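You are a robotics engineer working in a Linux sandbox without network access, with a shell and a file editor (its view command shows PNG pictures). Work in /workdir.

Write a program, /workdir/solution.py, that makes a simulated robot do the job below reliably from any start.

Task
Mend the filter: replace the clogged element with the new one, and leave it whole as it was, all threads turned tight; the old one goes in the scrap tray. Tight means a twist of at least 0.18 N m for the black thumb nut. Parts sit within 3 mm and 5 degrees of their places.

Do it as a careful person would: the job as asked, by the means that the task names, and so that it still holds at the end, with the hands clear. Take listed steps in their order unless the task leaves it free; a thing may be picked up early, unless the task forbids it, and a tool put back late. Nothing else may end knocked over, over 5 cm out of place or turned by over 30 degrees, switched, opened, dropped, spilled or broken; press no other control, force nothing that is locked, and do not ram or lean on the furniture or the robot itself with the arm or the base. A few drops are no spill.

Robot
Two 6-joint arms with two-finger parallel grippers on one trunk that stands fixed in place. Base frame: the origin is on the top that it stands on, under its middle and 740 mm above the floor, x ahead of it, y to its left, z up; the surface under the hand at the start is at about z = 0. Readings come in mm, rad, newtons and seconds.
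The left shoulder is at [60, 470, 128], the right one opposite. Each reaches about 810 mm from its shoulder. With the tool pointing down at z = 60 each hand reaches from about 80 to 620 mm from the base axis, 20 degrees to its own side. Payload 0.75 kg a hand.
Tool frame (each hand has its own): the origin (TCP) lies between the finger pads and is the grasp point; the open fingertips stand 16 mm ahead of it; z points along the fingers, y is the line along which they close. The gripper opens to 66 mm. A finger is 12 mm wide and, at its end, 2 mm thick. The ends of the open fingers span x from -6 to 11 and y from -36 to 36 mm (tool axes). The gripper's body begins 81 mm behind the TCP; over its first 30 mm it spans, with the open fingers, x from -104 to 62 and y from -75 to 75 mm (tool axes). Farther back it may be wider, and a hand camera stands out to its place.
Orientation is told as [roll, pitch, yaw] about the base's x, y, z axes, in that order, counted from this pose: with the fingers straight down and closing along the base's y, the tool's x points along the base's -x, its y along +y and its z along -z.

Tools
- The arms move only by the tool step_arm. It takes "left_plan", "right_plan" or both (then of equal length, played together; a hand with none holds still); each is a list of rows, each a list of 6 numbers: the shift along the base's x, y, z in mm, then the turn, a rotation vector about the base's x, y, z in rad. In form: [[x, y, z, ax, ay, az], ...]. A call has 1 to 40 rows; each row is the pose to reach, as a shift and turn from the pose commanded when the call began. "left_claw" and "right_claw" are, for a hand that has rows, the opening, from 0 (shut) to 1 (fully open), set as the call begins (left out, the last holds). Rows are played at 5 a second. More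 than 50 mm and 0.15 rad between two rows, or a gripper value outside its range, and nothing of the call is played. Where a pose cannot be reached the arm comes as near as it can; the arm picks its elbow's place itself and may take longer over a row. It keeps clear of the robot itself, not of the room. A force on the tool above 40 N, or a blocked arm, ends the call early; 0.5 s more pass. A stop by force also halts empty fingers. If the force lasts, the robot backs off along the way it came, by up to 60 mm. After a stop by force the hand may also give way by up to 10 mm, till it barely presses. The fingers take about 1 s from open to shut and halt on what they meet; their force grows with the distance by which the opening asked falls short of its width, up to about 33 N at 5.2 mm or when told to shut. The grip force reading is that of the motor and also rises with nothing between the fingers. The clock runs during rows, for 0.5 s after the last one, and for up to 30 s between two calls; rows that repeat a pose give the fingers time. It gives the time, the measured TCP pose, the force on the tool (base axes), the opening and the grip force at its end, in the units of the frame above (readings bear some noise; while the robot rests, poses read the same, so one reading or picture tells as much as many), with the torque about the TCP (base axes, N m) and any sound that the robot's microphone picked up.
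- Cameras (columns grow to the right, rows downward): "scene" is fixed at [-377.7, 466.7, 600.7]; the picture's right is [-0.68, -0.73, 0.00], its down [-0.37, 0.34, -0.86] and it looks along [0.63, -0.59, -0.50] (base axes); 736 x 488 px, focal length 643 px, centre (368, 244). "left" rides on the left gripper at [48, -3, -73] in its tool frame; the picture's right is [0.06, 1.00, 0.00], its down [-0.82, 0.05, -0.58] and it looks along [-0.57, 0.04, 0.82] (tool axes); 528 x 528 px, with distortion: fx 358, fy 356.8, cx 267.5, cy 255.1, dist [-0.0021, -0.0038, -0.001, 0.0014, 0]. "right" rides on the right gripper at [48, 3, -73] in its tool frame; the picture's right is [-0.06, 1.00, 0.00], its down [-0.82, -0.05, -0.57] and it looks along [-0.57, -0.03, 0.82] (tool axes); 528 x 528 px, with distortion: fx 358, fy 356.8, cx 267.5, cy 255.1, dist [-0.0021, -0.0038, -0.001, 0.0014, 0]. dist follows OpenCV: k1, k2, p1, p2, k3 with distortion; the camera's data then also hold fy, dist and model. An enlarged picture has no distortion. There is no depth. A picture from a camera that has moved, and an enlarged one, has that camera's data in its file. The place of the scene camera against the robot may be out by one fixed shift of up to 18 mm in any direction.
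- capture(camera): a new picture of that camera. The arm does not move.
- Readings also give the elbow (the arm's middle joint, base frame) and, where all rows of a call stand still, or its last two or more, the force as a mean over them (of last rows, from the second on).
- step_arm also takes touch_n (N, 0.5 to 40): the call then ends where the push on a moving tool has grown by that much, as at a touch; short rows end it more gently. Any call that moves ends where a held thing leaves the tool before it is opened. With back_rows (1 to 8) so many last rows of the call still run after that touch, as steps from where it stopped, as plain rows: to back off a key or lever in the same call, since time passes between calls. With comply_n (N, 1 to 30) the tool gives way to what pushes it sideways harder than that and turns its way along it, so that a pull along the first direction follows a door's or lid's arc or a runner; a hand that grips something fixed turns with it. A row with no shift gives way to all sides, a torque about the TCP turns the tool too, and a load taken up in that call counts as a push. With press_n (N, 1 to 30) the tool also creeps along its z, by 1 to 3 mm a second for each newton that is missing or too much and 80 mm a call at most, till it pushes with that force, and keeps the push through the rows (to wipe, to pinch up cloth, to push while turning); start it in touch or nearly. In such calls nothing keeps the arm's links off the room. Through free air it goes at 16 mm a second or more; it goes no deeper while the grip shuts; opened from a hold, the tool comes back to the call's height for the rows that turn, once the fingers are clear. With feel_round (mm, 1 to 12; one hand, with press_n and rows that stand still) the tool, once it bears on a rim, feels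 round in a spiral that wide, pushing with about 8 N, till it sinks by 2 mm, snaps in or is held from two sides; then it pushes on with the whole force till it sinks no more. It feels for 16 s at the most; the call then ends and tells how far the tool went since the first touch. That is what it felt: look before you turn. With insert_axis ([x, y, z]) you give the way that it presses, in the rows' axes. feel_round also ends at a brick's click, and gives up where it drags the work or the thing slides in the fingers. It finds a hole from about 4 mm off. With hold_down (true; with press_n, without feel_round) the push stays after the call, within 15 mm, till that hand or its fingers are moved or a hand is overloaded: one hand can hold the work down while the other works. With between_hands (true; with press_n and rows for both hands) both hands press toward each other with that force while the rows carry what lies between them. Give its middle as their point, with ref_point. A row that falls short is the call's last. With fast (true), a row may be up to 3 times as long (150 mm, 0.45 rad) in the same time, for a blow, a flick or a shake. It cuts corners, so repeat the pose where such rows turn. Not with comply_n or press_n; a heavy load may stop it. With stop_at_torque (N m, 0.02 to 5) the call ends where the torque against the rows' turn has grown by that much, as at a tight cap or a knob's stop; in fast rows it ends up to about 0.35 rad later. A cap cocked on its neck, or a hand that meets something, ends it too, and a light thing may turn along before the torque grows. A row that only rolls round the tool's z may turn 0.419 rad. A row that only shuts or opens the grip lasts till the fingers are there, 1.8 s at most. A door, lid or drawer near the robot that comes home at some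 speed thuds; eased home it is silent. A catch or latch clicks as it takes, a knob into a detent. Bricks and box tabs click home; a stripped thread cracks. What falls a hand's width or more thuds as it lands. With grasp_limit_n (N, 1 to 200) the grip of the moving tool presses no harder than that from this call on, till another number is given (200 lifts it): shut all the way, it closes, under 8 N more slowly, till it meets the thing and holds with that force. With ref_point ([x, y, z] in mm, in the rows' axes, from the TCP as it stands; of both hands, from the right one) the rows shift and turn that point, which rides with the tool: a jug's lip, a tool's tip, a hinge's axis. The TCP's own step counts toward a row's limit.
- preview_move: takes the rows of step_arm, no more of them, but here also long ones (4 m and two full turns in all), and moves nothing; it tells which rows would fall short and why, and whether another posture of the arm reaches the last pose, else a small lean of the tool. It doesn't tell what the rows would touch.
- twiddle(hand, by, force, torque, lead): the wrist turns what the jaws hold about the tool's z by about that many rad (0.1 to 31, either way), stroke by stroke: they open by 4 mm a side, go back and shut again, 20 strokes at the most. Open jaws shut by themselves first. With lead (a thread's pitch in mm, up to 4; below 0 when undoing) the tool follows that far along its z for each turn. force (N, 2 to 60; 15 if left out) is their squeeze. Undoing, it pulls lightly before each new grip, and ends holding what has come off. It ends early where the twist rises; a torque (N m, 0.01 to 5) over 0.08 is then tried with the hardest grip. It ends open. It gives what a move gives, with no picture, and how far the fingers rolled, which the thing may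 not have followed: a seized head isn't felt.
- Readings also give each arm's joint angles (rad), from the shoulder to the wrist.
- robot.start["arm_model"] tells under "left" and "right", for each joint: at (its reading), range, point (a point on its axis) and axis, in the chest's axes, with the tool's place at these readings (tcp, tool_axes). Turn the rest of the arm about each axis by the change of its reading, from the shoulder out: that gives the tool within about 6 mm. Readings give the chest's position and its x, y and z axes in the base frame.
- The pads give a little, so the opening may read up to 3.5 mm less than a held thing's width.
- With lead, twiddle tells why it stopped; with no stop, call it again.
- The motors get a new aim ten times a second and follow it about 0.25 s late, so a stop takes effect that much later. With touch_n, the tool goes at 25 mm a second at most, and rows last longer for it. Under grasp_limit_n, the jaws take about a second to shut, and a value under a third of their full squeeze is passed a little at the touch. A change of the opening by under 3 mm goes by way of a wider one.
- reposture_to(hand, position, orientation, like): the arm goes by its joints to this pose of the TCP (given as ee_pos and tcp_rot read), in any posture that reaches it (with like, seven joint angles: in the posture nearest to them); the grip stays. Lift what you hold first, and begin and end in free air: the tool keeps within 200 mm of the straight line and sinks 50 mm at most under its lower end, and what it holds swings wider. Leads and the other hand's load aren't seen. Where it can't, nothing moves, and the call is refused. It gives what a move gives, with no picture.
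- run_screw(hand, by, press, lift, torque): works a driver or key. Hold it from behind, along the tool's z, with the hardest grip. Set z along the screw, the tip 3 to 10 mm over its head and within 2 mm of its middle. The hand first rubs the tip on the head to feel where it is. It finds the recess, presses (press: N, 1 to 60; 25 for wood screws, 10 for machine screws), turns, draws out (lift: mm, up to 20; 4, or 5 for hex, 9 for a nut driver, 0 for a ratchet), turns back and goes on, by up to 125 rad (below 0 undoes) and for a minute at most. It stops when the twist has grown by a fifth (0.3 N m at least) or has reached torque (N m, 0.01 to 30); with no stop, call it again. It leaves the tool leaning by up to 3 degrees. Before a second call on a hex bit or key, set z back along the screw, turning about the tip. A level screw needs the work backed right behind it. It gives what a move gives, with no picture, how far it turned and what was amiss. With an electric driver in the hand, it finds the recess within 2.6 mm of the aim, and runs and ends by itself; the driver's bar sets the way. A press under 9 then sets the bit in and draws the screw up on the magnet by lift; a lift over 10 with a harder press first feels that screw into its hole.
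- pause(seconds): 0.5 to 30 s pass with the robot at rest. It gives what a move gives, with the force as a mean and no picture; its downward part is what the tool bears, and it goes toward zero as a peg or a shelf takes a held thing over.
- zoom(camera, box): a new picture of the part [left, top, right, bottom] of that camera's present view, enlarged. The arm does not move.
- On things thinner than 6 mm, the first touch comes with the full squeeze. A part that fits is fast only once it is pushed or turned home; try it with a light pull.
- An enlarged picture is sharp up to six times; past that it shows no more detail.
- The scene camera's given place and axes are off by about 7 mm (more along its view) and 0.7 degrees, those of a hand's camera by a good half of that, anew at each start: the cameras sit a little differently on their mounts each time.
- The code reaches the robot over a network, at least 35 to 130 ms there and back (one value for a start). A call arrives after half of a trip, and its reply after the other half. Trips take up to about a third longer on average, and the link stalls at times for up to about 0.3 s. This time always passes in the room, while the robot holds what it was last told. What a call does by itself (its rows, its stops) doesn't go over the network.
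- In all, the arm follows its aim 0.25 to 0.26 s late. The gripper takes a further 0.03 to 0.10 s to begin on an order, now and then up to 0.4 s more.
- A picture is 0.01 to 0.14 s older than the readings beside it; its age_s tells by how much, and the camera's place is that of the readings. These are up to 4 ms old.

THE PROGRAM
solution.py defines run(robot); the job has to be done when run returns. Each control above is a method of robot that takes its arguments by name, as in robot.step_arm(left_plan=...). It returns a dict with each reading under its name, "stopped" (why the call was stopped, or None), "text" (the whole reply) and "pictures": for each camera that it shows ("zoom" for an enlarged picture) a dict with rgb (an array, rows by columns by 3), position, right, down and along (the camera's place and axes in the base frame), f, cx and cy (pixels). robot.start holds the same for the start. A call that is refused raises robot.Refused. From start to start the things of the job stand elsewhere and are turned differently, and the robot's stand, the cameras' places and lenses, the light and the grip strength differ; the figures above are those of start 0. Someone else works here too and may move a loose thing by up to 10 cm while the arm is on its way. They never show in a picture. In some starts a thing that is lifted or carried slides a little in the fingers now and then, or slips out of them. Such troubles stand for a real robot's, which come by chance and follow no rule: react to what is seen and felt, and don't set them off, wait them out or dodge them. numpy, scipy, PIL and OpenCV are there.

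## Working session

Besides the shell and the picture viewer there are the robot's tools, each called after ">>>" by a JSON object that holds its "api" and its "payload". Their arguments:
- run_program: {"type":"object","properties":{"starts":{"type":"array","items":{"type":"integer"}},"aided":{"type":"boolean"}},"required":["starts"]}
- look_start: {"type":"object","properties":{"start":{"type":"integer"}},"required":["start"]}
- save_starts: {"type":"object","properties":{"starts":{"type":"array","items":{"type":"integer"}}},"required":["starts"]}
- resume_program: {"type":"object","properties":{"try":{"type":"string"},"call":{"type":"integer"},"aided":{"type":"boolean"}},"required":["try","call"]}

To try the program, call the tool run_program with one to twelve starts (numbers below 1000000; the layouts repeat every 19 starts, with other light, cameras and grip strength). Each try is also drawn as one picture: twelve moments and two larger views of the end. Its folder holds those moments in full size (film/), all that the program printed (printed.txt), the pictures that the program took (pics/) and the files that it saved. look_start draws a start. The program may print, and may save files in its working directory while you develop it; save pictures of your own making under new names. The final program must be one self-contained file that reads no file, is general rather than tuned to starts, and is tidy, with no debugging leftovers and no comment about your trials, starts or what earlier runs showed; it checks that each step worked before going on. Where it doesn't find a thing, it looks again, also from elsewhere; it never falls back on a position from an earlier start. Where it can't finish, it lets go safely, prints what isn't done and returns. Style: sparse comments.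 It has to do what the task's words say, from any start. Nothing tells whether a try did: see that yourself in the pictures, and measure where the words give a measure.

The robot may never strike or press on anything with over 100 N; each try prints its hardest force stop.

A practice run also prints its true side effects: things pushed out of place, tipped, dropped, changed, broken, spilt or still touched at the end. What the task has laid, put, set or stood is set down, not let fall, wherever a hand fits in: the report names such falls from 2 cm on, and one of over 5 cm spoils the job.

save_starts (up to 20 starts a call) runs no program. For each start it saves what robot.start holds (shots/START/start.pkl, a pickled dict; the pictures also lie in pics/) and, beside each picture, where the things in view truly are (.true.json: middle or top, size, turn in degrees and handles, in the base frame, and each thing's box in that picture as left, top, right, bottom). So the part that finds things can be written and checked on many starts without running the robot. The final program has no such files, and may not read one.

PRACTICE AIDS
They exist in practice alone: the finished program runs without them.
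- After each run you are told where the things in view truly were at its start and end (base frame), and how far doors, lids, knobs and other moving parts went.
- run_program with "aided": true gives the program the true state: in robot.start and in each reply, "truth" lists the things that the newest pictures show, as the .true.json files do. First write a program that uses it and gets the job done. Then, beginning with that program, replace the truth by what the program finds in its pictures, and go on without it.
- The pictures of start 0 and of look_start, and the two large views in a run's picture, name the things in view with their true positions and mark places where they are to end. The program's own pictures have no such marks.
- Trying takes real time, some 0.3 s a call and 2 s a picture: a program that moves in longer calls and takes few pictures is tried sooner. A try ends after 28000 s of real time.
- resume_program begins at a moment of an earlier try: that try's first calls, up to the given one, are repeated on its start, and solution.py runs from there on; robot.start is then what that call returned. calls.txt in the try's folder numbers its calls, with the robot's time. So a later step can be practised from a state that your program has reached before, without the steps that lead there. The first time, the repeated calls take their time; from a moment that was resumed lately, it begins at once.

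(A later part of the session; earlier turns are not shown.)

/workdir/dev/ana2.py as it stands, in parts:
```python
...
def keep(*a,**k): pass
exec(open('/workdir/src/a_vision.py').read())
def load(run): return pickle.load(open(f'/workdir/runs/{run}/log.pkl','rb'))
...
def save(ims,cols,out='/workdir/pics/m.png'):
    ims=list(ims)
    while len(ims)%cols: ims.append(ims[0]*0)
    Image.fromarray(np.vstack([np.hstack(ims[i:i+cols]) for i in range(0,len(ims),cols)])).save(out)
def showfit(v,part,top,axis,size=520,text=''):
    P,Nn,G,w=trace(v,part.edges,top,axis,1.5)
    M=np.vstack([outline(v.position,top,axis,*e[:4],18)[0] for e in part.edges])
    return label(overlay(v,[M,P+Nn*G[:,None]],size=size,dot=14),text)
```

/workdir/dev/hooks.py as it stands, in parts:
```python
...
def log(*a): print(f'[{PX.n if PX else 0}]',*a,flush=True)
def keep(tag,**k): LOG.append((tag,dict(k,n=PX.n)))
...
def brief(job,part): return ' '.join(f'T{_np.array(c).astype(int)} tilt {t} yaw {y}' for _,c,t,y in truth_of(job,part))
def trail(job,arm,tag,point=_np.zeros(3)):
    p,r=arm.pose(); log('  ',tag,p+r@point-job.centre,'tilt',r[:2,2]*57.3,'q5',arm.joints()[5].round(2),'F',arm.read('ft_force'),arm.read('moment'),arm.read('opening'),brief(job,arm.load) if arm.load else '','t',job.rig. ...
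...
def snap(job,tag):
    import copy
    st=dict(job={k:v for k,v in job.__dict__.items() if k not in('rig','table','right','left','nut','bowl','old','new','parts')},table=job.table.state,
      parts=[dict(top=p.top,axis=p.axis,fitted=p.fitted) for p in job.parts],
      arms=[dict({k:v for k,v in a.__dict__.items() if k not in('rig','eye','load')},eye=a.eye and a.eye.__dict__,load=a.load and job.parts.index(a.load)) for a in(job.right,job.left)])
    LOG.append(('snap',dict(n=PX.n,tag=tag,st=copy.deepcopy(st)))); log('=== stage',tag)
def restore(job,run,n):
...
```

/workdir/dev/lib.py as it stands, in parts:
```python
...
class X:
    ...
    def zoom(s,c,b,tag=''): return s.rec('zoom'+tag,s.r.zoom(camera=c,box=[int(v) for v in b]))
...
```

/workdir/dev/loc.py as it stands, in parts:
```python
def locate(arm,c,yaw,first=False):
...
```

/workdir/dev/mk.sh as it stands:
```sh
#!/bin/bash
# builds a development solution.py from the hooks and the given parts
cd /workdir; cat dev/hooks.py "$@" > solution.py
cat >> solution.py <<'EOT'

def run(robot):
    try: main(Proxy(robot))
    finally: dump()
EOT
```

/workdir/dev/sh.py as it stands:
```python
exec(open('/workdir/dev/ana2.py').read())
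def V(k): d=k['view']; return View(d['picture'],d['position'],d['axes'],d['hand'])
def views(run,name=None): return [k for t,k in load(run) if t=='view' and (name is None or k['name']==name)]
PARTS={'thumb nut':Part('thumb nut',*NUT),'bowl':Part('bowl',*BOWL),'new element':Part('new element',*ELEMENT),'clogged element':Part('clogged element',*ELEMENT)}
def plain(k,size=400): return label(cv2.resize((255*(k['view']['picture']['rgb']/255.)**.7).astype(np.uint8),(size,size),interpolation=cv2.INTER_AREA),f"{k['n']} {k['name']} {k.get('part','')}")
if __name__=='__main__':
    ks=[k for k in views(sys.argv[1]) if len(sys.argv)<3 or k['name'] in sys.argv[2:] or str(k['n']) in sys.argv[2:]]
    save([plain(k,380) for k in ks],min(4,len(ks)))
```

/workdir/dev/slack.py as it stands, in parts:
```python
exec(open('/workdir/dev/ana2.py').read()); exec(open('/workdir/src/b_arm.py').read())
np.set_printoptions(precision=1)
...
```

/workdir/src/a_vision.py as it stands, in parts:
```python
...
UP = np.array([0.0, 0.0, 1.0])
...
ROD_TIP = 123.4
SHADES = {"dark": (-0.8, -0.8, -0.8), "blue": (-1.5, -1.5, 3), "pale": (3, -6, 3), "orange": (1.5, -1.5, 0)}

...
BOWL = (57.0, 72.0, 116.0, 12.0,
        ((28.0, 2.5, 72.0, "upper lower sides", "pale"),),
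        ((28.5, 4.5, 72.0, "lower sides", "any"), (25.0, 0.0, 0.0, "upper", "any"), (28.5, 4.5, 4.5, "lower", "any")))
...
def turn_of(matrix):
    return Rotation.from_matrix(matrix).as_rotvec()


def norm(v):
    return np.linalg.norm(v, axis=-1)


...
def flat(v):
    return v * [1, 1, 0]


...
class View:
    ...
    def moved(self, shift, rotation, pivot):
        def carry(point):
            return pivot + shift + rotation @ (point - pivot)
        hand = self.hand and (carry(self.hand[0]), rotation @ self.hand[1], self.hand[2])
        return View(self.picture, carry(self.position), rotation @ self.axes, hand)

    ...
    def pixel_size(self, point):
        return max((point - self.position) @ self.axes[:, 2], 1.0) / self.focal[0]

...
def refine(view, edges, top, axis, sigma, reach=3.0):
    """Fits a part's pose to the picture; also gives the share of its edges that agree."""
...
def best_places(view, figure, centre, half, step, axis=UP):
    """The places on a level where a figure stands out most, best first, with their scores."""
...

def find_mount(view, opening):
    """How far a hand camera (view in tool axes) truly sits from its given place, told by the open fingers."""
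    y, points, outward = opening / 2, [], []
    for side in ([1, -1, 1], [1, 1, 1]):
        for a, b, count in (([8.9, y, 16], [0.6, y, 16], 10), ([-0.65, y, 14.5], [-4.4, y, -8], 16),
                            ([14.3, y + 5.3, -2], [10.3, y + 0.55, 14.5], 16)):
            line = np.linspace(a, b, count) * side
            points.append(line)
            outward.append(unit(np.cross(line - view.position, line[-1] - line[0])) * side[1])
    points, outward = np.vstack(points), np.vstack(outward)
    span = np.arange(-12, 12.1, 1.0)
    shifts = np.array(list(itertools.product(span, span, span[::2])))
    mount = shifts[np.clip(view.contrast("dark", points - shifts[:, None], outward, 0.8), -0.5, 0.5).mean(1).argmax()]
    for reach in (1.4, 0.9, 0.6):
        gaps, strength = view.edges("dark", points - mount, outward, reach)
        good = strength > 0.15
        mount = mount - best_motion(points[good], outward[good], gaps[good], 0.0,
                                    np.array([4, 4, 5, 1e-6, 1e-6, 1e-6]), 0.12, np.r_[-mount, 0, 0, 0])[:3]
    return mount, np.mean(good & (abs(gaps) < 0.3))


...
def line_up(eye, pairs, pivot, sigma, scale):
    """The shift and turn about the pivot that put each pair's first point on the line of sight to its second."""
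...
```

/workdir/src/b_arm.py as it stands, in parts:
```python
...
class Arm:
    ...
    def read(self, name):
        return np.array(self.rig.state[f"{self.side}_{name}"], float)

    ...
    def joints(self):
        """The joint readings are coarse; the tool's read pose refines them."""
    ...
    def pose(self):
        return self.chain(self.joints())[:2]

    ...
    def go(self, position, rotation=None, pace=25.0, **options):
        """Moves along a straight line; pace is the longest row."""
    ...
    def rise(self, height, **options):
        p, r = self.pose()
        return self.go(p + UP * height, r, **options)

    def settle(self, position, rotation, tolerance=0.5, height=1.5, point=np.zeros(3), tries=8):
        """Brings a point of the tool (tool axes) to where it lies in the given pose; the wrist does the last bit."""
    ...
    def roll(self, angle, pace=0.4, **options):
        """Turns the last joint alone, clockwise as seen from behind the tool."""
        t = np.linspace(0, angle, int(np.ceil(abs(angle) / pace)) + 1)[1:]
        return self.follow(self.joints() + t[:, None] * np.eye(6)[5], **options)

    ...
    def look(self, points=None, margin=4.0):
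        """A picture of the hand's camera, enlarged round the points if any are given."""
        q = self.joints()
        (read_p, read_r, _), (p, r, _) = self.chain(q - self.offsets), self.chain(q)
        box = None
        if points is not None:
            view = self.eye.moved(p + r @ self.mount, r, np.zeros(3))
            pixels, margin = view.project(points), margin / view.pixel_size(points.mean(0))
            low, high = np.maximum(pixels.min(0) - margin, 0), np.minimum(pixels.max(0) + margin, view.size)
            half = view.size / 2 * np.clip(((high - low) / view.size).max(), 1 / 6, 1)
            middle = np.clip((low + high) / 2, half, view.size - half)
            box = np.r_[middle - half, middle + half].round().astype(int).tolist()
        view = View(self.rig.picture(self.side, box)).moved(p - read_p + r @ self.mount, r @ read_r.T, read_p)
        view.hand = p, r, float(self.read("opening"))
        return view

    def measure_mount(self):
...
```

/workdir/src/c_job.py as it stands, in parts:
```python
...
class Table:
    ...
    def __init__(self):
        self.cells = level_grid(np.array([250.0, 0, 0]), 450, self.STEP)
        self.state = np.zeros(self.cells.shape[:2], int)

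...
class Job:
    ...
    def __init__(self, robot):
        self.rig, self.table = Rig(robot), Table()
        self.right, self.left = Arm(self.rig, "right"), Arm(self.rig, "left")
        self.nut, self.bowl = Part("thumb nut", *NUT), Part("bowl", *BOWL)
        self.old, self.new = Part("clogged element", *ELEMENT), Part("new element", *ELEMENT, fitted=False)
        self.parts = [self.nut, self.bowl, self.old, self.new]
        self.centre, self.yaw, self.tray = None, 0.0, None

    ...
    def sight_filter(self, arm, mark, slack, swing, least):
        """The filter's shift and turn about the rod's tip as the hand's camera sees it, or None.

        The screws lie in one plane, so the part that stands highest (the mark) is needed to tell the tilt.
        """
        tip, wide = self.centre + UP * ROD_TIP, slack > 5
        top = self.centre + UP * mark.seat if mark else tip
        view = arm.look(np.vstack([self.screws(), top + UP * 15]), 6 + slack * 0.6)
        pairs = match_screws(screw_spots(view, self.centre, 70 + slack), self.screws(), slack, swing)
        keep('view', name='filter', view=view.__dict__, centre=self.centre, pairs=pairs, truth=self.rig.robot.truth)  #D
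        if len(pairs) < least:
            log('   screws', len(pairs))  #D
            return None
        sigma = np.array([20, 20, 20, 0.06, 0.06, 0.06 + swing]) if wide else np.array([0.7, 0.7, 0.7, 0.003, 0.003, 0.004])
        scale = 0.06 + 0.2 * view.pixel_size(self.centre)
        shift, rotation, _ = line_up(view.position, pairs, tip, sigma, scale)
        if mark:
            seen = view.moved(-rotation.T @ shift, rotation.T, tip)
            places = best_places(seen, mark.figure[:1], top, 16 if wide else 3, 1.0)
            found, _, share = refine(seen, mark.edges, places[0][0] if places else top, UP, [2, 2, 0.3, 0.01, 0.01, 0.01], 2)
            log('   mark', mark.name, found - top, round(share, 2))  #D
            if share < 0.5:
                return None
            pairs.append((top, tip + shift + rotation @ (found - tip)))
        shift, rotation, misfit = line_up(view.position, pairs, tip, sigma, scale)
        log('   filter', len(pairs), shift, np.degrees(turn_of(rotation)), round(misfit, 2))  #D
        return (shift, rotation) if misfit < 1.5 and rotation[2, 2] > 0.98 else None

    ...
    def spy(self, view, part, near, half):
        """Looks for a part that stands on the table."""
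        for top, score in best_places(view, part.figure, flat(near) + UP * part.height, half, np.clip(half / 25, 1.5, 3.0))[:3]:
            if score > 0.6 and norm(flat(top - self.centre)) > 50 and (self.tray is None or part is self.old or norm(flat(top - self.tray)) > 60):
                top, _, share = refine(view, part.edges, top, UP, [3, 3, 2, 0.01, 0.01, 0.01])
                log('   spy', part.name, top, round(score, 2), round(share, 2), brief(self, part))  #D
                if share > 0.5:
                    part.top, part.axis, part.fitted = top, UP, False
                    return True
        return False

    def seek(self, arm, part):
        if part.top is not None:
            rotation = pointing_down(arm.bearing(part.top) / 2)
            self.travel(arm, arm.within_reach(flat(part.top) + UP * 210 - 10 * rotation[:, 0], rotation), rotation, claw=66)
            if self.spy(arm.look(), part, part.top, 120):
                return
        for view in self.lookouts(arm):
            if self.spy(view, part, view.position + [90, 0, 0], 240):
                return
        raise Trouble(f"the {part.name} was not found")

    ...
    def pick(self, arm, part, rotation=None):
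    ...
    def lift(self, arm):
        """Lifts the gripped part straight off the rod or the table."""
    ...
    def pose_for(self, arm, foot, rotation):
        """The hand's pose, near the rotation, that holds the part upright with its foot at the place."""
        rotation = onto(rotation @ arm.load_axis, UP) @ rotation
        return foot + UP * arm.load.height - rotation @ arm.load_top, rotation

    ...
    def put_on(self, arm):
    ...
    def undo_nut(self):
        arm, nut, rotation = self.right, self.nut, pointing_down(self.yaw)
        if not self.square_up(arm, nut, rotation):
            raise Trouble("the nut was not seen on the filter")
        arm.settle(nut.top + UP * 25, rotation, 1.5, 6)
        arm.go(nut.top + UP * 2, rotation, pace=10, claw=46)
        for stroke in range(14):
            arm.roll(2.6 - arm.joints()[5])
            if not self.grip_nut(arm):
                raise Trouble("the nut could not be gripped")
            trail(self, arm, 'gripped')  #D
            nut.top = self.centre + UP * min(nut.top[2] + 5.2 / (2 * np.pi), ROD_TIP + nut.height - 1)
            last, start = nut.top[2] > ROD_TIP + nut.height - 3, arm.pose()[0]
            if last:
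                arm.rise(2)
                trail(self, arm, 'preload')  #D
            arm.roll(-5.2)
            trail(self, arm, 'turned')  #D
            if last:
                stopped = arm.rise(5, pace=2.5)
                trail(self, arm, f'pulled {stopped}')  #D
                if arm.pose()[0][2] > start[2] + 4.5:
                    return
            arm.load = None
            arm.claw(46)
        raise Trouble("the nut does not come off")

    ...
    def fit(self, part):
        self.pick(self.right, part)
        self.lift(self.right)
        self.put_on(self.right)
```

```bash
cd /workdir && cut -c1-200 runs/016_start0/printed.txt | sed 's/stopped in row//'
```

```text
[3] mount left [-1.35 -1.39 -1.14] 1.0
[6] mount right [ 1.08  4.43 -4.66] 0.8
[8] nut? [218.3  -20.15 135.  ] 1.0
[10]    mark thumb nut [-11.09  -1.14  -0.28] 0.68
[10]    filter 5 [-3.43  2.33 -3.21] [-1.93 -2.98  2.66] 10.74
[10] nut? [353.3    2.35 135.  ] 0.75
[12] nut? [218.73 -15.26 135.  ] 1.0
[14]    mark thumb nut [-0.41  0.51 -0.04] 0.89
[14]    filter 5 [-4.13 -0.9  -2.97] [-2.79 -3.05  2.5 ] 0.04
[14] filter at [209.71 -11.88  -0.  ] 2.5035583088993874
[16]    spy new element [ 269.6  -203.29   57.17] 0.99 0.94 T[ 258 -204   28] tilt 0 yaw 82.0
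[24] === stage prepared
[26]    mark thumb nut [-0.27  0.04  0.06] 0.85
[26]    filter 5 [ 0.08 -0.02 -0.12] [-0.18  0.13  0.02] 0.03
[27]       settle [0.59 0.11 2.63] [ 0.01  0.13 -0.  ]
[29]       settle [ 1.31 -1.57  2.4 ] [ 0.18 -0.37  0.  ]
[30]       settle [0.46 0.06 1.53] [0.25 0.02 0.11]
[31] grasp thumb nut 28.5
[31]    gripped [  1.16  -1.37 133.35] tilt [0.1  0.06] q5 2.6 F [ 4.  14.4  0. ] [-0.32  0.08 -0.01] 28.5 T[205 -10 126] tilt 0 yaw -90.0 t 42.9
[32]    turned [  0.38  -0.99 134.2 ] tilt [0.01 0.22] q5 -2.59 F [ 1.3  6.3 -0.8] [-0.12 -0.05 -0.04] 28.5 T[205 -10 126] tilt 0 yaw -153.0 t 46.1
[34]       settle [-0.03  0.36  0.92] [-0.19  0.05  0.  ]
[35] grasp thumb nut 28.6
[35]    gripped [  1.33  -1.67 134.88] tilt [0.24 0.13] q5 2.59 F [ 1.7  5.  -0.3] [-0.05  0.06  0.04] 28.6 T[205 -10 126] tilt 0 yaw -154.0 t 52.1
[36]    turned [  0.21  -1.2  135.5 ] tilt [0.02 0.25] q5 -2.59 F [1.6 7.4 0.4] [ 0.02 -0.07 -0.05] 28.6 T[205 -10 127] tilt 0 yaw 143.0 t 55.3
[38]       settle [0.24 0.8  0.72] [-0.18  0.04  0.  ]
[39] grasp thumb nut 28.5
[39]    gripped [  1.39  -2.18 136.08] tilt [0.25 0.11] q5 2.59 F [0.6 1.1 0.4] [ 0.05 -0.01 -0.02] 28.5 T[205 -10 127] tilt 0 yaw 141.0 t 61.6
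[40]    turned [ -0.08  -1.46 136.55] tilt [0.01 0.25] q5 -2.6 F [0.3 3.2 0. ] [ 0.17  0.06 -0.05] 28.5 T[205 -10 128] tilt 0 yaw 78.0 t 64.8
[42]       settle [-0.02  1.56  1.76] [-0.07  0.13  0.  ]
[43]       settle [ 0.36 -1.26  1.54] [-0.88  0.08  0.41]
[44]       settle [ 0.05 -1.08  1.57] [-0.84  0.18  0.39]
[45]       settle [0.38 0.09 1.51] [-0.51  0.07  0.41]
[46] grasp thumb nut 28.5
[46]    gripped [  1.31  -1.56 136.03] tilt [0.25 0.48] q5 2.6 F [2.3 9.4 0.1] [-0.21  0.11 -0.05] 28.5 T[205 -10 128] tilt 0 yaw 76.0 t 74.0
[47]    turned [  0.66  -1.06 136.66] tilt [0.07 0.62] q5 -2.59 F [0.5 2.4 0.1] [ 0.13  0.01 -0.06] 28.1 T[205 -10 129] tilt 0 yaw 9.0 t 77.2
[49]       settle [-0.88  1.55  1.47] [-0.19  0.26  0.  ]
[50]       settle [-0.37  1.17  1.22] [-0.32  0.08  0.55]
[51]       settle [-0.29  0.96  0.92] [-0.36  0.09  0.54]
[52]       settle [ 0.17 -2.45  1.15] [-1.38 -0.06  0.61]
[53]       settle [0.32 0.31 2.97] [-0.18 -0.04  0.26]
[54]       settle [0.44 0.79 1.8 ] [-0.   -0.09  0.26]
[55]       settle [-0.07 -0.58 -0.79] [-0.07 -0.06  0.2 ]
[56] grasp thumb nut 28.3
[56]    gripped [  1.13  -0.21 139.43] tilt [-0.04  0.15] q5 2.59 F [-2.4 -9.3 -0.9] [ 0.18 -0.01 -0.01] 28.3 T[205 -10 129] tilt 0 yaw 9.0 t 89.1
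[57]    turned [  1.3   -0.38 139.75] tilt [ 0.15 -0.1 ] q5 -2.6 F [0.  2.7 5.5] [-0.39 -0.1  -0.05] 28.3 T[205 -10 130] tilt 0 yaw -53.0 t 92.2
[59]       settle [-0.71 -1.2  -0.35] [-0.04  0.12  0.  ]
[60]       settle [-0.28 -0.65 -0.27] [ 0.11 -0.05  0.26]
[61] grasp thumb nut 28.6
[61]    gripped [  1.25  -1.15 139.55] tilt [-0.12 -0.27] q5 2.59 F [ 0.6 -2.3  0.8] [ 0.23 -0.23 -0.01] 28.6 T[205 -10 130] tilt 0 yaw -55.0 t 99.5
[62]    preload [  1.24  -0.94 139.57] tilt [-0.16 -0.39] q5 2.59 F [ -2.2  -7.7 -19. ] [ 0.29 -0.21  0.02] 28.6 T[205 -10 130] tilt 0 yaw -55.0 t 100.3
[63]    turned [  0.52  -0.87 140.87] tilt [-0.13 -0.53] q5 -2.6 F [  0.   -3.1 -13.9] [ 0.2  -0.25 -0.01] 28.4 T[205 -10 130] tilt 0 yaw -116.0 t 103.4
[64]    pulled None [ -0.04  -0.98 141.8 ] tilt [-0.2  -0.69] q5 -2.6 F [ -1.   -4.7 -25.4] [ 0.2  -0.29 -0.04] 28.4 T[205 -10 130] tilt 0 yaw -114.0 t 104.6
[67]       settle [ 0.88 -1.53 -4.76] [-0.32  0.01  0.11]
[68]       settle [ 0.46 -0.77 -1.61] [-0.26  0.08  0.13]
[69]       settle [-0.13  0.15 -0.51] [-0.08  0.02  0.11]
[70] grasp thumb nut 28.4
[70]    gripped [  1.39  -2.   140.63] tilt [-0.01 -0.01] q5 2.59 F [ 1.9  7.  -0.3] [-0.05 -0.05 -0.02] 28.4 T[205 -10 130] tilt 0 yaw -115.0 t 113.8
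[71]    preload [  1.35  -1.99 140.63] tilt [ 0.   -0.02] q5 2.59 F [  0.2   3.7 -13.1] [ 0.26 -0.24  0.  ] 28.4 T[205 -10 130] tilt 0 yaw -115.0 t 114.5
[72]    turned [  0.42  -1.03 141.57] tilt [0.09 0.13] q5 -2.6 F [ 1.6  7.9 -9.6] [ 0.23 -0.07  0.02] 28.3 T[205 -10 131] tilt 0 yaw -174.0 t 117.7
[73]    pulled None [  0.03  -1.19 142.27] tilt [ 0.02 -0.05] q5 -2.61 F [ -0.6  -2.7 -22.9] [ 0.23 -0.3   0.01] 28.2 T[205 -10 131] tilt 0 yaw -172.0 t 118.8
[76]       settle [-0.49 -1.15 -5.77] [-0.76  0.23  0.37]
[77]       settle [-0.36 -0.26 -0.86] [-0.23  0.07  0.39]
[78] grasp thumb nut 28.3
[78]    gripped [  1.41  -0.65 140.42] tilt [-0.04  0.17] q5 2.6 F [ 0.9 -0.4  3.2] [ 0.1   0.1  -0.01] 28.3 T[205 -10 131] tilt 0 yaw -174.0 t 127.2
[79]    preload [  1.38  -0.63 140.44] tilt [-0.12  0.2 ] q5 2.59 F [  0.2  -2.7 -16.4] [ 0.24 -0.13 -0.01] 28.3 T[205 -10 131] tilt 0 yaw -173.0 t 127.9
[80]    turned [  0.7   -0.63 145.29] tilt [-0.1   0.44] q5 -2.6 F [ 1.3  3.3 -2.9] [ 0.24 -0.03  0.01] 28.2 T[205 -10 136] tilt 1 yaw 125.0 t 131.1
[81]    pulled None [  0.73  -1.68 151.13] tilt [-0.04  0.1 ] q5 -2.61 F [ 0.1  0.  -4.7] [0.25 0.   0.02] 28.2 T[205 -11 142] tilt 1 yaw 125.0 t 132.2
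[82]    spot [100. -90.   0.] 54.962219947249025 17.874757160399422
[86]    load thumb nut [ 2.09 -0.31 -1.62] [0.54 0.12] 0.93 world [ 98.34 -87.68  46.54] T[ 94 -85  46] tilt 0 yaw -132.0
[88] >> step_arm {'touch_n': 8} ->  8 (right hand): the force on the tool changed by as much as was asked; the comma []
[88]    down  8 (right hand): the force on the tool changed by as much as was asked; the commanded pose now lies on the row's line, as far along as the tool got [-0.32 -2.43  1.11]
[90] === stage nut off
[94]    pinpoint bowl [ -0.56  -0.47 117.96] 0.9 T[205 -10  80] tilt 0 yaw -90.0
[94]       settle [-2.1  -2.18  0.42] [-0.16 -0.01  0.12]
[95]       settle [-1.11  1.05  0.41] [ 0.08 -0.04  0.11]
[96]       settle [ 0.96 -0.27  0.35] [-0.29 -0.34  0.09]
[98]    pinpoint bowl [ -0.44  -0.7  117.34] 0.84 T[205 -10  80] tilt 0 yaw -90.0
[98]       settle [ 2.37  2.35 -1.62] [ 0.24 -0.38 -0.02]
[99]       settle [-0.16  1.42  2.27] [ 0.27  0.26 -0.16]
[100]       settle [-0.22  1.43  2.78] [ 0.37  0.22 -0.16]
[101]       settle [0.87 1.12 2.52] [ 0.24 -0.13  0.11]
[102]       settle [-0.28 -0.59 -1.66] [ 0.03 -0.07  0.02]
[103]       settle [-0.51 -1.14 -1.49] [-0.14 -0.03  0.04]
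[104]       settle [ 0.1   0.69 -1.31] [ 0.35 -0.18  0.03]
[105] grasp bowl 56.8
[106]    spot [ 175. -160.    0.] 54.264726786234235 49.07445377233822
[109]    load bowl [  3.96  -0.07 -11.11] [ 0.34 -0.54] 0.99 world [ 174.47 -164.41   72.43] T[ 172 -160   73] tilt 0 yaw -83.0
[111] >> step_arm {'touch_n': 8} ->  7 (right hand): the force on the tool changed by as much as was asked; the comma []
[111]    down  7 (right hand): the force on the tool changed by as much as was asked; the commanded pose now lies on the row's line, as far along as the tool got [-1.88 -6.23  0.08]
[113] === stage bowl off
[116]    tray [170.  132.5  28. ] 1.0 [[161.0, 153.0, 4.0], None]
[119]    mark clogged element [-5.53  1.27  0.17] 0.93
[119]    filter 3 [-10.08  -8.39   0.49] [-1.26 -3.07 -5.74] 0.0
[122]    pinpoint clogged element [ -1.17   0.86 107.23] 0.91 T[205 -10  79] tilt 0 yaw -90.0
[122]       settle [-1.99  2.66  1.47] [0.02 0.23 0.45]
[123]       settle [-0.51  1.08  1.13] [-0.31  0.14 -0.07]
[125]    pinpoint clogged element [ -0.89   0.55 107.05] 0.93 T[205 -10  79] tilt 0 yaw -90.0
[125]       settle [ 1.06 -2.02 -0.02] [-0.34  0.02  0.23]
[126]       settle [ 0.75 -1.15  2.71] [-0.29  0.04  0.24]
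[127]       settle [ 0.86 -1.43  1.77] [-0.44 -0.01 -0.18]
[128]       settle [ 0.52 -0.39  0.49] [-0.21  0.05 -0.18]
[129] grasp clogged element 38.7
[134]    tray [165.56 137.78  28.  ] 0.5 [[161.0, 153.0, 4.0], None]
[136]    load clogged element [  4.21  -1.24 -10.36] [0.19 0.19] 0.97 world [164.71 136.64  67.21] T[165 141  66] tilt 0 yaw -90.0
[138] >> step_arm {'touch_n': 8} ->  8 (left hand): the force on the tool changed by as much as was asked; the comman []
[138]    down  8 (left hand): the force on the tool changed by as much as was asked; the commanded pose now lies on the row's line, as far along as the tool got [-1.95  0.79  0.63]
[141] === stage scrapped
[143]    spy new element [ 259.5  -208.05   54.68] 0.98 0.93 T[ 258 -204   28] tilt 0 yaw 82.0
[145]    spy new element [ 258.32 -207.93   54.43] 0.96 0.99 T[ 258 -204   28] tilt 0 yaw 82.0
[145]       settle [ 2.1   3.77 -1.57] [ 0.1  -0.11 -1.04]
[146]       settle [3.84 3.16 3.24] [ 0.67 -0.55 -0.2 ]
[147]       settle [1.27 0.5  1.53] [ 0.23  0.06 -0.3 ]
[148]       settle [-0.61 -0.56  1.37] [-0.17  0.55 -0.33]
[150]    spy new element [ 258.51 -208.1    55.22] 0.95 0.99 T[ 258 -204   28] tilt 0 yaw 82.0
[150]       settle [ 0.64  0.43 -1.34] [-0.35  0.37 -0.14]
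[151] grasp new element 38.7
[155]    filter 4 [ 0.47 -0.16  0.28] [-0.02 -0.03  0.02] 0.04
[156]    load new element [  2.85  -0.23 -10.49] [-0.33  0.2 ] 0.98 world [213.57  -8.68 170.16] T[209  -7 170] tilt 1 yaw 76.0
[157]       settle [-1.92 -3.85 -2.1 ] [-0.41  0.49  0.17]
[158]       settle [ 0.74 -0.35 -0.3 ] [0.04 0.03 0.16]
[159]       settle [ 0.98  1.83 -0.52] [ 0.52 -0.06  0.18]
[160]       settle [-0.27 -0.11 -0.44] [0.07 0.22 0.19]
[160]    aimed [  0.27   0.11 126.84] tilt [0.54 0.14] q5 1.21 F [ 2.6 11.   0.8] [-0.2   0.09  0.  ] 38.7 T[205 -10 155] tilt 0 yaw 77.0 t 272.5
[161]    entered None [ -0.17  -0.39 116.59] tilt [0.45 0.2 ] q5 1.2 F [ 3.5 11.   3.2] [-0.23 -0.01  0.  ] 38.7 T[205 -10 145] tilt 0 yaw 77.0 t 275.0
[162] >> step_arm {'touch_n': 14} ->  27 (right hand): the force on the tool changed by as much as was asked; the comm []
[162]    seated  27 (right hand): the force on the tool changed by as much as was asked; the commanded pose now lies on the row's line, as far along as the tool got [-0.83 -2.01 51.6 ] t
[165]    pinpoint new element [ -1.13  -1.51 107.18] 0.94 T[205 -11  79] tilt 0 yaw 77.0
[165] === stage new on
[172]    spy bowl [ 178.86 -159.01   73.6 ] 0.78 0.96 T[ 171 -162   36] tilt 0 yaw -82.0
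[181]    spy bowl [ 178.62 -158.96   73.8 ] 0.73 0.98 T[ 171 -162   36] tilt 0 yaw -82.0
[190]    spy bowl [ 178.82 -158.9    73.76] 0.73 0.95 T[ 171 -162   36] tilt 0 yaw -82.0
[199]    spy bowl [ 178.81 -158.99   73.94] 0.71 0.96 T[ 171 -162   36] tilt 0 yaw -82.0
Traceback (most recent call last):
  File "solution.py", line 1055, in run
    try: main(Proxy(robot))
         ~~~~^^^^^^^^^^^^^^
  File "solution.py", line 1052, in main
    job.fit(job.new); snap(job,'new on'); job.fit(job.bowl); snap(job,'bowl on'); job.pick(job.right,job.nut); job.lift(job.right); snap(job,'nut held'); job.put_on(job.right); snap(job,'aimed')
                                          ~~~~~~~^^^^^^^^^^
  File "solution.py", line 1046, in fit
    self.pick(self.right, part)
    ~~~~~~~~~^^^^^^^^^^^^^^^^^^
  File "solution.py", line 839, in pick
    raise Trouble(f"the {part.name} could not be gripped")
<run_path>.Trouble: the bowl could not be gripped
```

```bash
cd /workdir && cat > dev/t1.py <<'E'
exec(open('/workdir/dev/sh.py').read().split("if __name__")[0])
ims=[]
for k in views('016_start0','pinpoint'):
    if k['part']!='bowl' or k['n']<170: continue
    v=V(k); part=PARTS['bowl']
    pl=best_places(v,part.figure,flat(k['top'])+UP*72,20,1.5)[:3]; print(k['n'],k['top'],pl)
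    top,ax,share=refine(v,part.edges,pl[0][0],UP,[3,3,2,.01,.01,.01]); print(top,share)
    ims+=[plain(k,520),showfit(v,part,top,ax)]
    if len(ims)>=2: break
k=views('016_start0','filter')[0]; ims.append(plain(k,520))
save(ims,3)
E
python dev/t1.py
```

```text
175 [ 178.86 -159.01   73.6 ] [(array([ 172.36, -165.51,   72.  ]), np.float64(0.5184958775838217))]
[ 172.49 -166.41   73.48] 0.8125
```

View /workdir/pics/m.png

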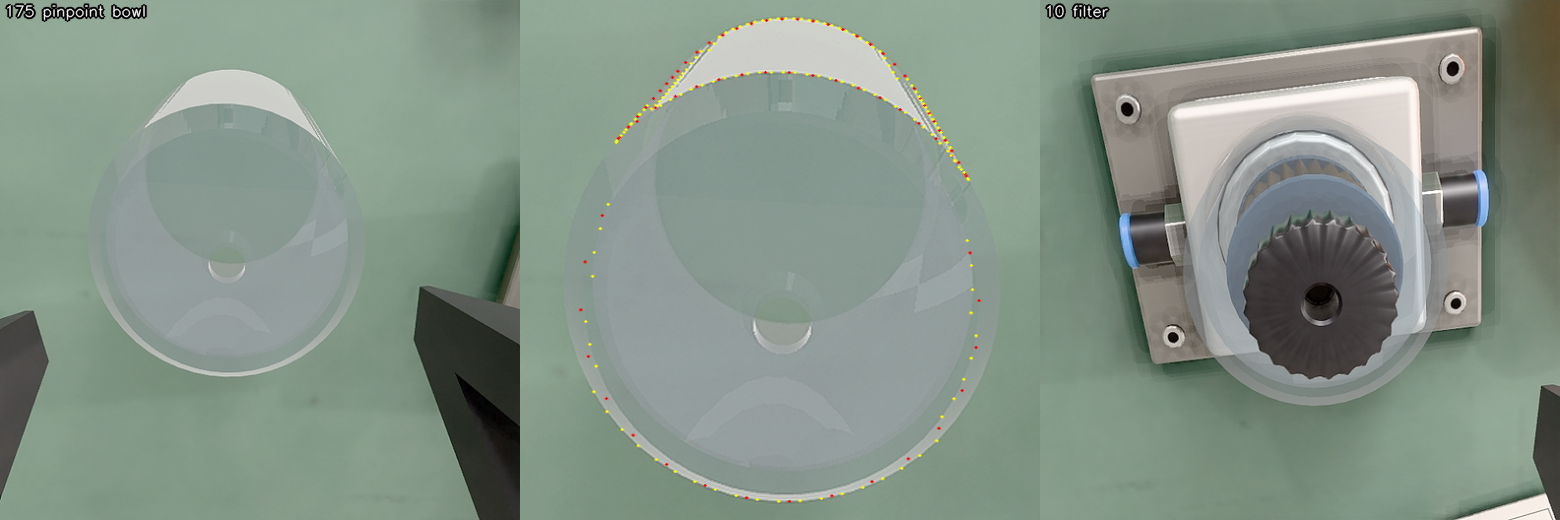

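```bash
cd /workdir && cat > dev/t1.py <<'E'
exec(open('/workdir/dev/sh.py').read().split("if __name__")[0])
k=views('016_start0','filter')[0]; view=V(k); pairs=k['pairs'][:4]; print(pairs)
tip=k['centre']+UP*ROD_TIP; top=k['centre']+UP*135
sigma=np.array([20, 20, 20, 0.06, 0.06, 0.06 + 1.57]); scale = 0.06 + 0.2 * view.pixel_size(k['centre'])
shift,rot,m=line_up(view.position,pairs,tip,sigma,scale); print(shift,np.degrees(turn_of(rot)),m)
seen=view.moved(-rot.T@shift,rot.T,tip); nut=PARTS['thumb nut']
pl=best_places(seen,nut.figure[:1],top,16,1.0); print(pl[:4],top)
ims=[]
for p,s in pl[:2]:
    f,a,sh=refine(seen,nut.edges,p,UP,[2,2,.3,.01,.01,.01],2); print(f-top,sh); ims.append(showfit(seen,nut,f,a))
save(ims,2)
E
python dev/t1.py
```

```text
[(array([183.3 , -70.15,  11.  ]), array([187.93, -72.35,  11.  ])), (array([183.3 ,  29.85,  11.  ]), array([183.26,  25.9 ,  11.  ])), (array([253.3 , -70.15,  11.  ]), array([258.28, -69.9 ,  11.  ])), (array([253.3 ,  29.85,  11.  ]), array([252.38,  29.59,  11.  ]))]
[-3.28  3.82 -3.24] [-2.63 -2.88  2.6 ] 0.042842100560918084
[(array([207.3 , -21.15, 135.  ]), np.float64(0.7011039853096008)), (array([217.3 , -19.15, 135.  ]), np.float64(0.6507440805435181)), (array([219.3 , -33.15, 135.  ]), np.float64(0.31148794293403625)), (array([228.3 , -10.15, 135.  ]), np.float64(0.3105940818786621))] [218.3  -20.15 135.  ]
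[-11.09  -1.14  -0.28] 0.6805555555555556
[-0.44  0.4   0.05] 0.8055555555555556
```

View /workdir/pics/m.png

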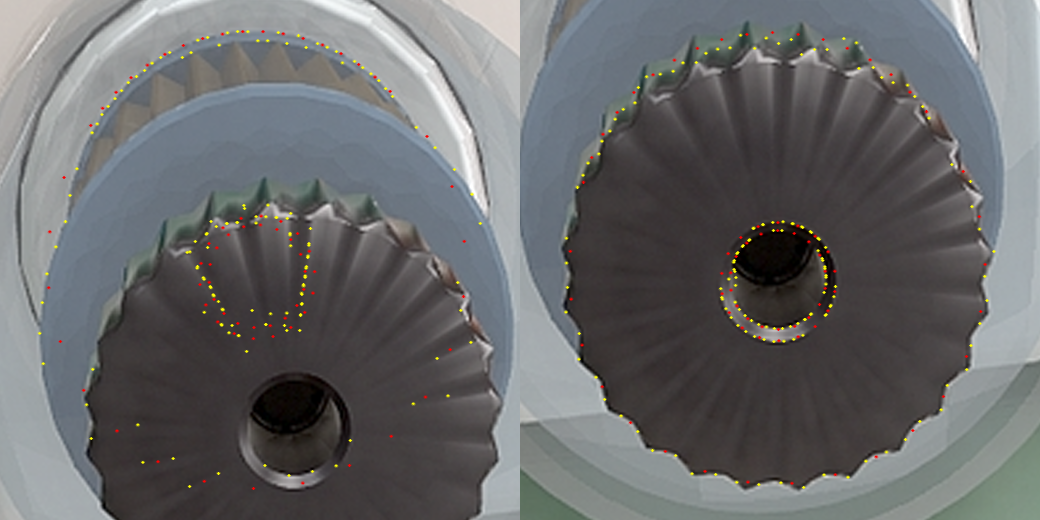

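```bash
cd /workdir && python - <<'E'
p='src/a_vision.py'; s=open(p).read()
s=s.replace('''def find_mount(view''','''def locate(view, part, near, half, sigma):
    """Poses near a place, on its level, where an upright part may be: the top and how well it fits, best first."""
    fits = []
    for top, score in best_places(view, part.figure, near, half, np.clip(half / 25, 1.0, 3.0))[:3]:
        top, _, share = refine(view, part.edges, top, UP, [2, 2, sigma, 0.01, 0.01, 0.01])
        fits.append((top, share * min(1.0, 0.6 + 0.6 * score)))
    return sorted(fits, key=lambda fit: -fit[1])


def find_mount(view''')
s=s.replace('"pale": (3, -6, 3),','"pale": (3, -6, 3), "clear": (5, -10, 5),\n         ').replace('((28.0, 2.5, 72.0, "upper lower sides", "pale"),)','((28.0, 2.5, 72.0, "upper lower sides", "clear"),)')
open(p,'w').write(s)
p='src/c_job.py'; s=open(p).read()
old=s[s.index("            places = best_places(seen, mark"):s.index("            pairs.append((top, tip")]
new='''            fits = locate(seen, mark, top, 2 if not wide else 16 if len(pairs) < 4 else 5, 0.3)
            found, share = fits[0] if fits else (top, 0)
            log('   mark', mark.name, found - top, round(share, 2))  #D
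            if share < 0.5:
                return None
'''
s=s.replace(old,new)
old=s[s.index("        for top, score in best_places(view, part.figure, flat(near)"):s.index("    def seek(self")]
new='''        for top, share in locate(view, part, flat(near) + UP * part.height, half, 2):
            log('   spy', part.name, top, round(share, 2), brief(self, part))  #D
            if share > 0.65 and norm(flat(top - self.centre)) > 50 and (self.tray is None or part is self.old or norm(flat(top - self.tray)) > 60):
                part.top, part.axis, part.fitted = top, UP, False
                return True
        return False

'''
s=s.replace(old,new)
s=s.replace("arm.rise(2)\n","arm.rise(1)\n").replace("arm.rise(5, pace=2.5)","arm.rise(4, pace=2.5)").replace("start[2] + 4.5","start[2] + 3.8")
open(p,'w').write(s)
p='src/b_arm.py'; s=open(p).read()
s=s.replace('''        view.hand = p, r, float(self.read("opening"))
''','''        view.hand = p, r, float(self.read("opening"))
        keep('look', view=view.__dict__, side=self.side, load=self.load and self.load.name, truth=self.rig.robot.truth)  #D
''')
open(p,'w').write(s)
E
cat > dev/r1.py <<'E'
def main(robot):
    job=Job.__new__(Job); robot.start.setdefault('arm_model',_pk.load(open('/workdir/shots/0/start.pkl','rb'))['arm_model']); job.__init__(robot); restore(job,'016_start0',165)
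    job.fit(job.bowl); snap(job,'bowl on'); job.pick(job.right,job.nut); job.lift(job.right); snap(job,'nut held'); job.put_on(job.right); snap(job,'aimed')
E
dev/mk.sh src/a_vision.py src/b_arm.py src/c_job.py dev/r1.py
```

```text
(no output)
```

>>> {"api": "resume_program", "payload": {"try": "016_start0", "call": 165, "aided": true}}

```text
start 0: the program ran to its end; ended at 357 s after 58 calls; force stops 0; side effects: vf nut is still touched; picture: runs/017_start0/film.png
truly, at the start (base frame, mm): element middle [258.0, -204.0, 28.0], turned 82.0 degrees; clear filter bowl middle [205.0, -10.0, 80.0], turned -90.0 degrees; black thumb nut middle [205.0, -10.0, 126.0], turned -90.0 degrees; clogged element middle [205.0, -10.0, 79.0], turned -90.0 degrees; scrap tray top [161.0, 153.0, 4.0], turned -62.0 degrees; filter leaflet middle [457.0, -102.0, 133.0], turned -79.0 degrees; scrap tray middle [161.0, 153.0, 18.0], turned -62.0 degrees
truly, at the end (base frame, mm): element middle [205.0, -11.0, 79.0], turned 77.0 degrees; clear filter bowl middle [205.0, -10.0, 80.0], turned -89.0 degrees; black thumb nut middle [206.0, -10.0, 134.0], turned -93.0 degrees; clogged element middle [163.0, 143.0, 32.0], turned -90.0 degrees; scrap tray top [162.0, 152.0, 4.0], turned -61.0 degrees; scrap tray middle [162.0, 152.0, 18.0], turned -61.0 degrees; filter leaflet middle [457.0, -102.0, 133.0], turned -79.0 degrees
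193]       settle [-0.05 -0.9   0.83] [-0.01 -0.19  0.12]
[194]       settle [-1.04 -0.19  0.64] [0.24 0.14 0.03]
[195]       settle [-1.05 -0.22  0.74] [0.26 0.13 0.04]
[196]       settle [ 0.26 -0.46  0.7 ] [ 0.52 -0.38  0.11]
[197]       settle [0.33 0.62 0.73] [ 0.84 -0.46  0.13]
[198]    aimed [ -0.41  -0.45 125.22] tilt [-0.35 -1.06] q5 1.2 F [-4.2 -9.8 -2. ] [ 0.08 -0.04  0.  ] 56.4 T[205 -11  91] tilt 1 yaw -90.0 t 322.6
[199] >> step_arm {'touch_n': 10} -> stopped in row 6 (right hand): the force on the tool changed by as much as was asked; the comma []
[199]    entered stopped in row 6 (right hand): the force on the tool changed by as much as was asked; the commanded pose now lies on the row's line, as far along as the tool got [ -0.64   0.32 124.02] tilt [ 0.09 -0.37] q5 1.2 F [-1.4 -4.1 -1.5] [ 0.15 -0.06  0.  ] 56.3 T[205  -9  90] tilt 0 yaw -89.0 t 324.4
[200] >> step_arm {'touch_n': 14} -> stopped in row 5 (right hand): the force on the tool changed by as much as was asked; the comma []
[200]    seated stopped in row 5 (right hand): the force on the tool changed by as much as was asked; the commanded pose now lies on the row's line, as far along as the tool got [ -0.62   0.57 123.86] tilt [-0.03 -0.1 ] q5 1.2 F [-0.7 -2.2 -1.8] [ 0.22 -0.08 -0.01] 56.3 T[205  -9  90] tilt 0 yaw -89.0 t 326.1
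[203]    pinpoint bowl [ -0.5   -0.07 117.96] 0.94 T[205 -10  80] tilt 0 yaw -89.0
[203] === stage bowl on
[205]    spy thumb nut [100.17 -93.06  18.05] 0.91 T[ 95 -89  10] tilt 0 yaw -131.0
[208]    spy thumb nut [ 98.78 -93.39  18.9 ] 0.92 T[ 95 -89  10] tilt 0 yaw -131.0
[209]       settle [-0.07  5.9   4.9 ] [ 0.82 -0.12  0.26]
[210]       settle [-0.24 -1.05  0.71] [ 0.19 -0.15 -0.18]
[212]    spy thumb nut [ 99.34 -93.32  19.62] 0.94 T[ 95 -89  10] tilt 0 yaw -131.0
[212]       settle [ 0.14  0.74 -2.95] [-0.18  0.2  -0.04]
[213]       settle [0.15 1.31 0.84] [ 0.27  0.16 -0.03]
[214]       settle [-0.37  0.49  0.79] [ 0.06  0.19 -0.05]
[215] grasp thumb nut 28.1
[216] === stage nut held
[220]    filter 4 [-0.24 -0.55 -0.23] [-0.05  0.05 -0.  ] 0.05
[221]    load thumb nut [ 0.8  -0.09 -1.39] [0.14 0.67] 0.9 world [211.29  -9.83 147.84] T[208  -8 147] tilt 1 yaw -93.0
[222]       settle [ 0.48  1.08 -1.85] [ 0.04 -0.09  0.1 ]
[223]       settle [-0.04 -0.11 -0.18] [-0.28  0.11 -0.04]
[223]    aimed [  0.04   0.11 126.58] tilt [-0.06  0.94] q5 1.2 F [0.2 3.4 1.1] [-0.22  0.06 -0.05] 28.1 T[206 -10 134] tilt 1 yaw -93.0 t 357.5
[223] === stage aimed
```

```bash
cd /workdir && tail -3 runs/017_start0/calls.txt; cat > dev/r1.py <<'E'
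def setup(robot,run,n,start=0):
    job=Job.__new__(Job); robot.start.setdefault('arm_model',_pk.load(open(f'/workdir/shots/{start%19}/start.pkl','rb'))['arm_model']); job.__init__(robot); restore(job,run,n); return job
def peek(job,arm,tag,point=np.zeros(3)):
    job.rig.robot.zoom(camera=arm.side,box=[220,200,320,300]); trail(job,arm,tag,point)
E
cat > dev/r2.py <<'E'
def main(robot):
    job=setup(robot,'017_start0',223); arm=job.right; nut=job.nut
    point=arm.load_top-arm.load_axis*19; foot=job.centre+UP*ROD_TIP
    arm.roll(-2.7-arm.joints()[5]); peek(job,arm,'wound',point)
    rotation=arm.pose()[1]
    arm.settle(*job.pose_for(arm,foot+UP*3,rotation),0.45,1.8,point); peek(job,arm,'aimed',point)
    st=arm.go(*job.pose_for(arm,foot-UP*3,rotation),pace=2); peek(job,arm,'down',point)
    for i in range(13):
        arm.roll(0.4); peek(job,arm,'r',point)
    arm.rise(4,pace=2.5); peek(job,arm,'pull',point); snap(job,'x')
E
dev/mk.sh src/a_vision.py src/b_arm.py src/c_job.py dev/r1.py dev/r2.py
```

```text
221 355.3 s zoom
222 356.5 s step_arm
223 357.5 s step_arm
```

>>> {"api": "resume_program", "payload": {"try": "017_start0", "call": 223, "aided": true}}

```text
start 0: the program ran to its end; ended at 382 s after 41 calls; force stops 0; side effects: vf nut is still touched; picture: runs/018_start0/film.png
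truly, at the start (base frame, mm): element middle [258.0, -204.0, 28.0], turned 82.0 degrees; clear filter bowl middle [205.0, -10.0, 80.0], turned -90.0 degrees; black thumb nut middle [205.0, -10.0, 126.0], turned -90.0 degrees; clogged element middle [205.0, -10.0, 79.0], turned -90.0 degrees; scrap tray top [161.0, 153.0, 4.0], turned -62.0 degrees; filter leaflet middle [457.0, -102.0, 133.0], turned -79.0 degrees; scrap tray middle [161.0, 153.0, 18.0], turned -62.0 degrees
truly, at the end (base frame, mm): element middle [205.0, -11.0, 79.0], turned 77.0 degrees; clear filter bowl middle [205.0, -10.0, 80.0], turned -89.0 degrees; black thumb nut middle [205.0, -10.0, 131.0], turned -167.0 degrees; clogged element middle [163.0, 143.0, 32.0], turned -90.0 degrees; scrap tray top [162.0, 152.0, 4.0], turned -61.0 degrees; scrap tray middle [162.0, 152.0, 18.0], turned -61.0 degrees; filter leaflet middle [457.0, -102.0, 133.0], turned -79.0 degrees; medium yellow-capped cup middle [383.0, 625.0, 84.0], turned 95.0 degrees
]       settle [-1.55 -0.69  0.47] [-0.46  0.21  0.12]
[231]       settle [6.85 2.04 0.37] [ 0.49 -0.94 -0.28]
[232]       settle [5.86 2.97 1.39] [ 0.89 -0.67 -0.34]
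[234]    aimed [ -0.71  -1.96 125.7 ] tilt [ 0.43 -0.9 ] q5 -2.68 F [-3.1 -9.8 -1.2] [-0.16  0.11 -0.01] 28.1 T[203 -13 133] tilt 0 yaw 132.0 t 367.9
[236]    down [  1.34   0.55 124.19] tilt [ 0.8  -0.01] q5 -2.68 F [ 2.7  6.  13.4] [-0.27  0.16 -0.01] 28.1 T[205 -10 131] tilt 0 yaw 132.0 t 369.5
[238]    r [  1.54   0.27 124.19] tilt [0.74 0.01] q5 -2.3 F [ 1.1  3.  12.1] [-0.33 -0.12  0.02] 28.1 T[205 -10 131] tilt 0 yaw 110.0 t 370.4
[240]    r [  1.66   0.17 124.12] tilt [0.19 0.26] q5 -1.9 F [ 0.4  5.3 11.6] [-0.38 -0.07  0.03] 28.1 T[205 -10 131] tilt 0 yaw 87.0 t 371.2
[242]    r [  1.63  -0.07 124.02] tilt [-0.2  0.4] q5 -1.5 F [-0.3 -2.2  7.2] [ 0.26 -0.19  0.06] 28.1 T[205 -10 131] tilt 0 yaw 64.0 t 372.1
[244]    r [  1.57  -0.43 123.79] tilt [-0.59  0.54] q5 -1.11 F [ 0.7  3.6 11.1] [-0.11 -0.12  0.05] 28.1 T[205 -10 131] tilt 0 yaw 41.0 t 373.0
[246]    r [  1.38  -0.76 123.68] tilt [-0.71  0.7 ] q5 -0.71 F [-1.9 -4.   5.8] [ 0.07 -0.25  0.04] 28.1 T[205 -10 131] tilt 0 yaw 19.0 t 373.8
[248]    r [  1.03  -0.84 123.42] tilt [-0.72  1.29] q5 -0.31 F [ 0.8  5.4 13.2] [-0.35 -0.09 -0.01] 28.1 T[205 -10 131] tilt 0 yaw -5.0 t 374.6
[250]    r [  0.46  -0.82 123.03] tilt [-0.61  1.63] q5 0.09 F [ 0.1  1.4 11.4] [-0.33 -0.21  0.09] 28.1 T[205 -10 131] tilt 0 yaw -27.0 t 375.6
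[252]    r [  0.14  -0.67 122.83] tilt [-0.41  2.17] q5 0.49 F [ 1.3  5.7 13. ] [-0.49 -0.13  0.03] 28.2 T[205 -10 131] tilt 0 yaw -50.0 t 376.4
[254]    r [ -0.19  -0.39 122.68] tilt [-0.09  2.18] q5 0.9 F [ 1.1  3.6 13.2] [-0.31  0.02 -0.02] 28.2 T[205 -10 131] tilt 0 yaw -74.0 t 377.2
[256]    r [ -0.22  -0.06 122.69] tilt [0.25 2.14] q5 1.31 F [ 0.8 -0.1  7.5] [-0.19  0.01  0.03] 28.2 T[205 -10 131] tilt 0 yaw -97.0 t 378.0
[258]    r [ -0.27   0.18 122.51] tilt [0.53 2.03] q5 1.72 F [ 0.1  3.7 10.8] [-0.12  0.09  0.05] 28.2 T[205 -10 131] tilt 0 yaw -120.0 t 378.9
[260]    r [ -0.03   0.49 122.48] tilt [1.02 1.91] q5 2.13 F [0.3 1.7 8.7] [-0.17  0.1   0.01] 28.2 T[205 -10 131] tilt 0 yaw -143.0 t 379.7
[262]    r [  0.26   0.83 122.31] tilt [1.2 1.6] q5 2.53 F [-2.6 -7.4  2.2] [ 0.37 -0.11  0.07] 28.2 T[205 -10 131] tilt 0 yaw -167.0 t 380.6
[264]    pull [  0.25   0.72 122.35] tilt [1.13 1.09] q5 2.54 F [ -1.3  -6.1 -17. ] [ 0.31 -0.12  0.05] 28.2 T[205 -10 131] tilt 0 yaw -167.0 t 381.9
[264] === stage x
```

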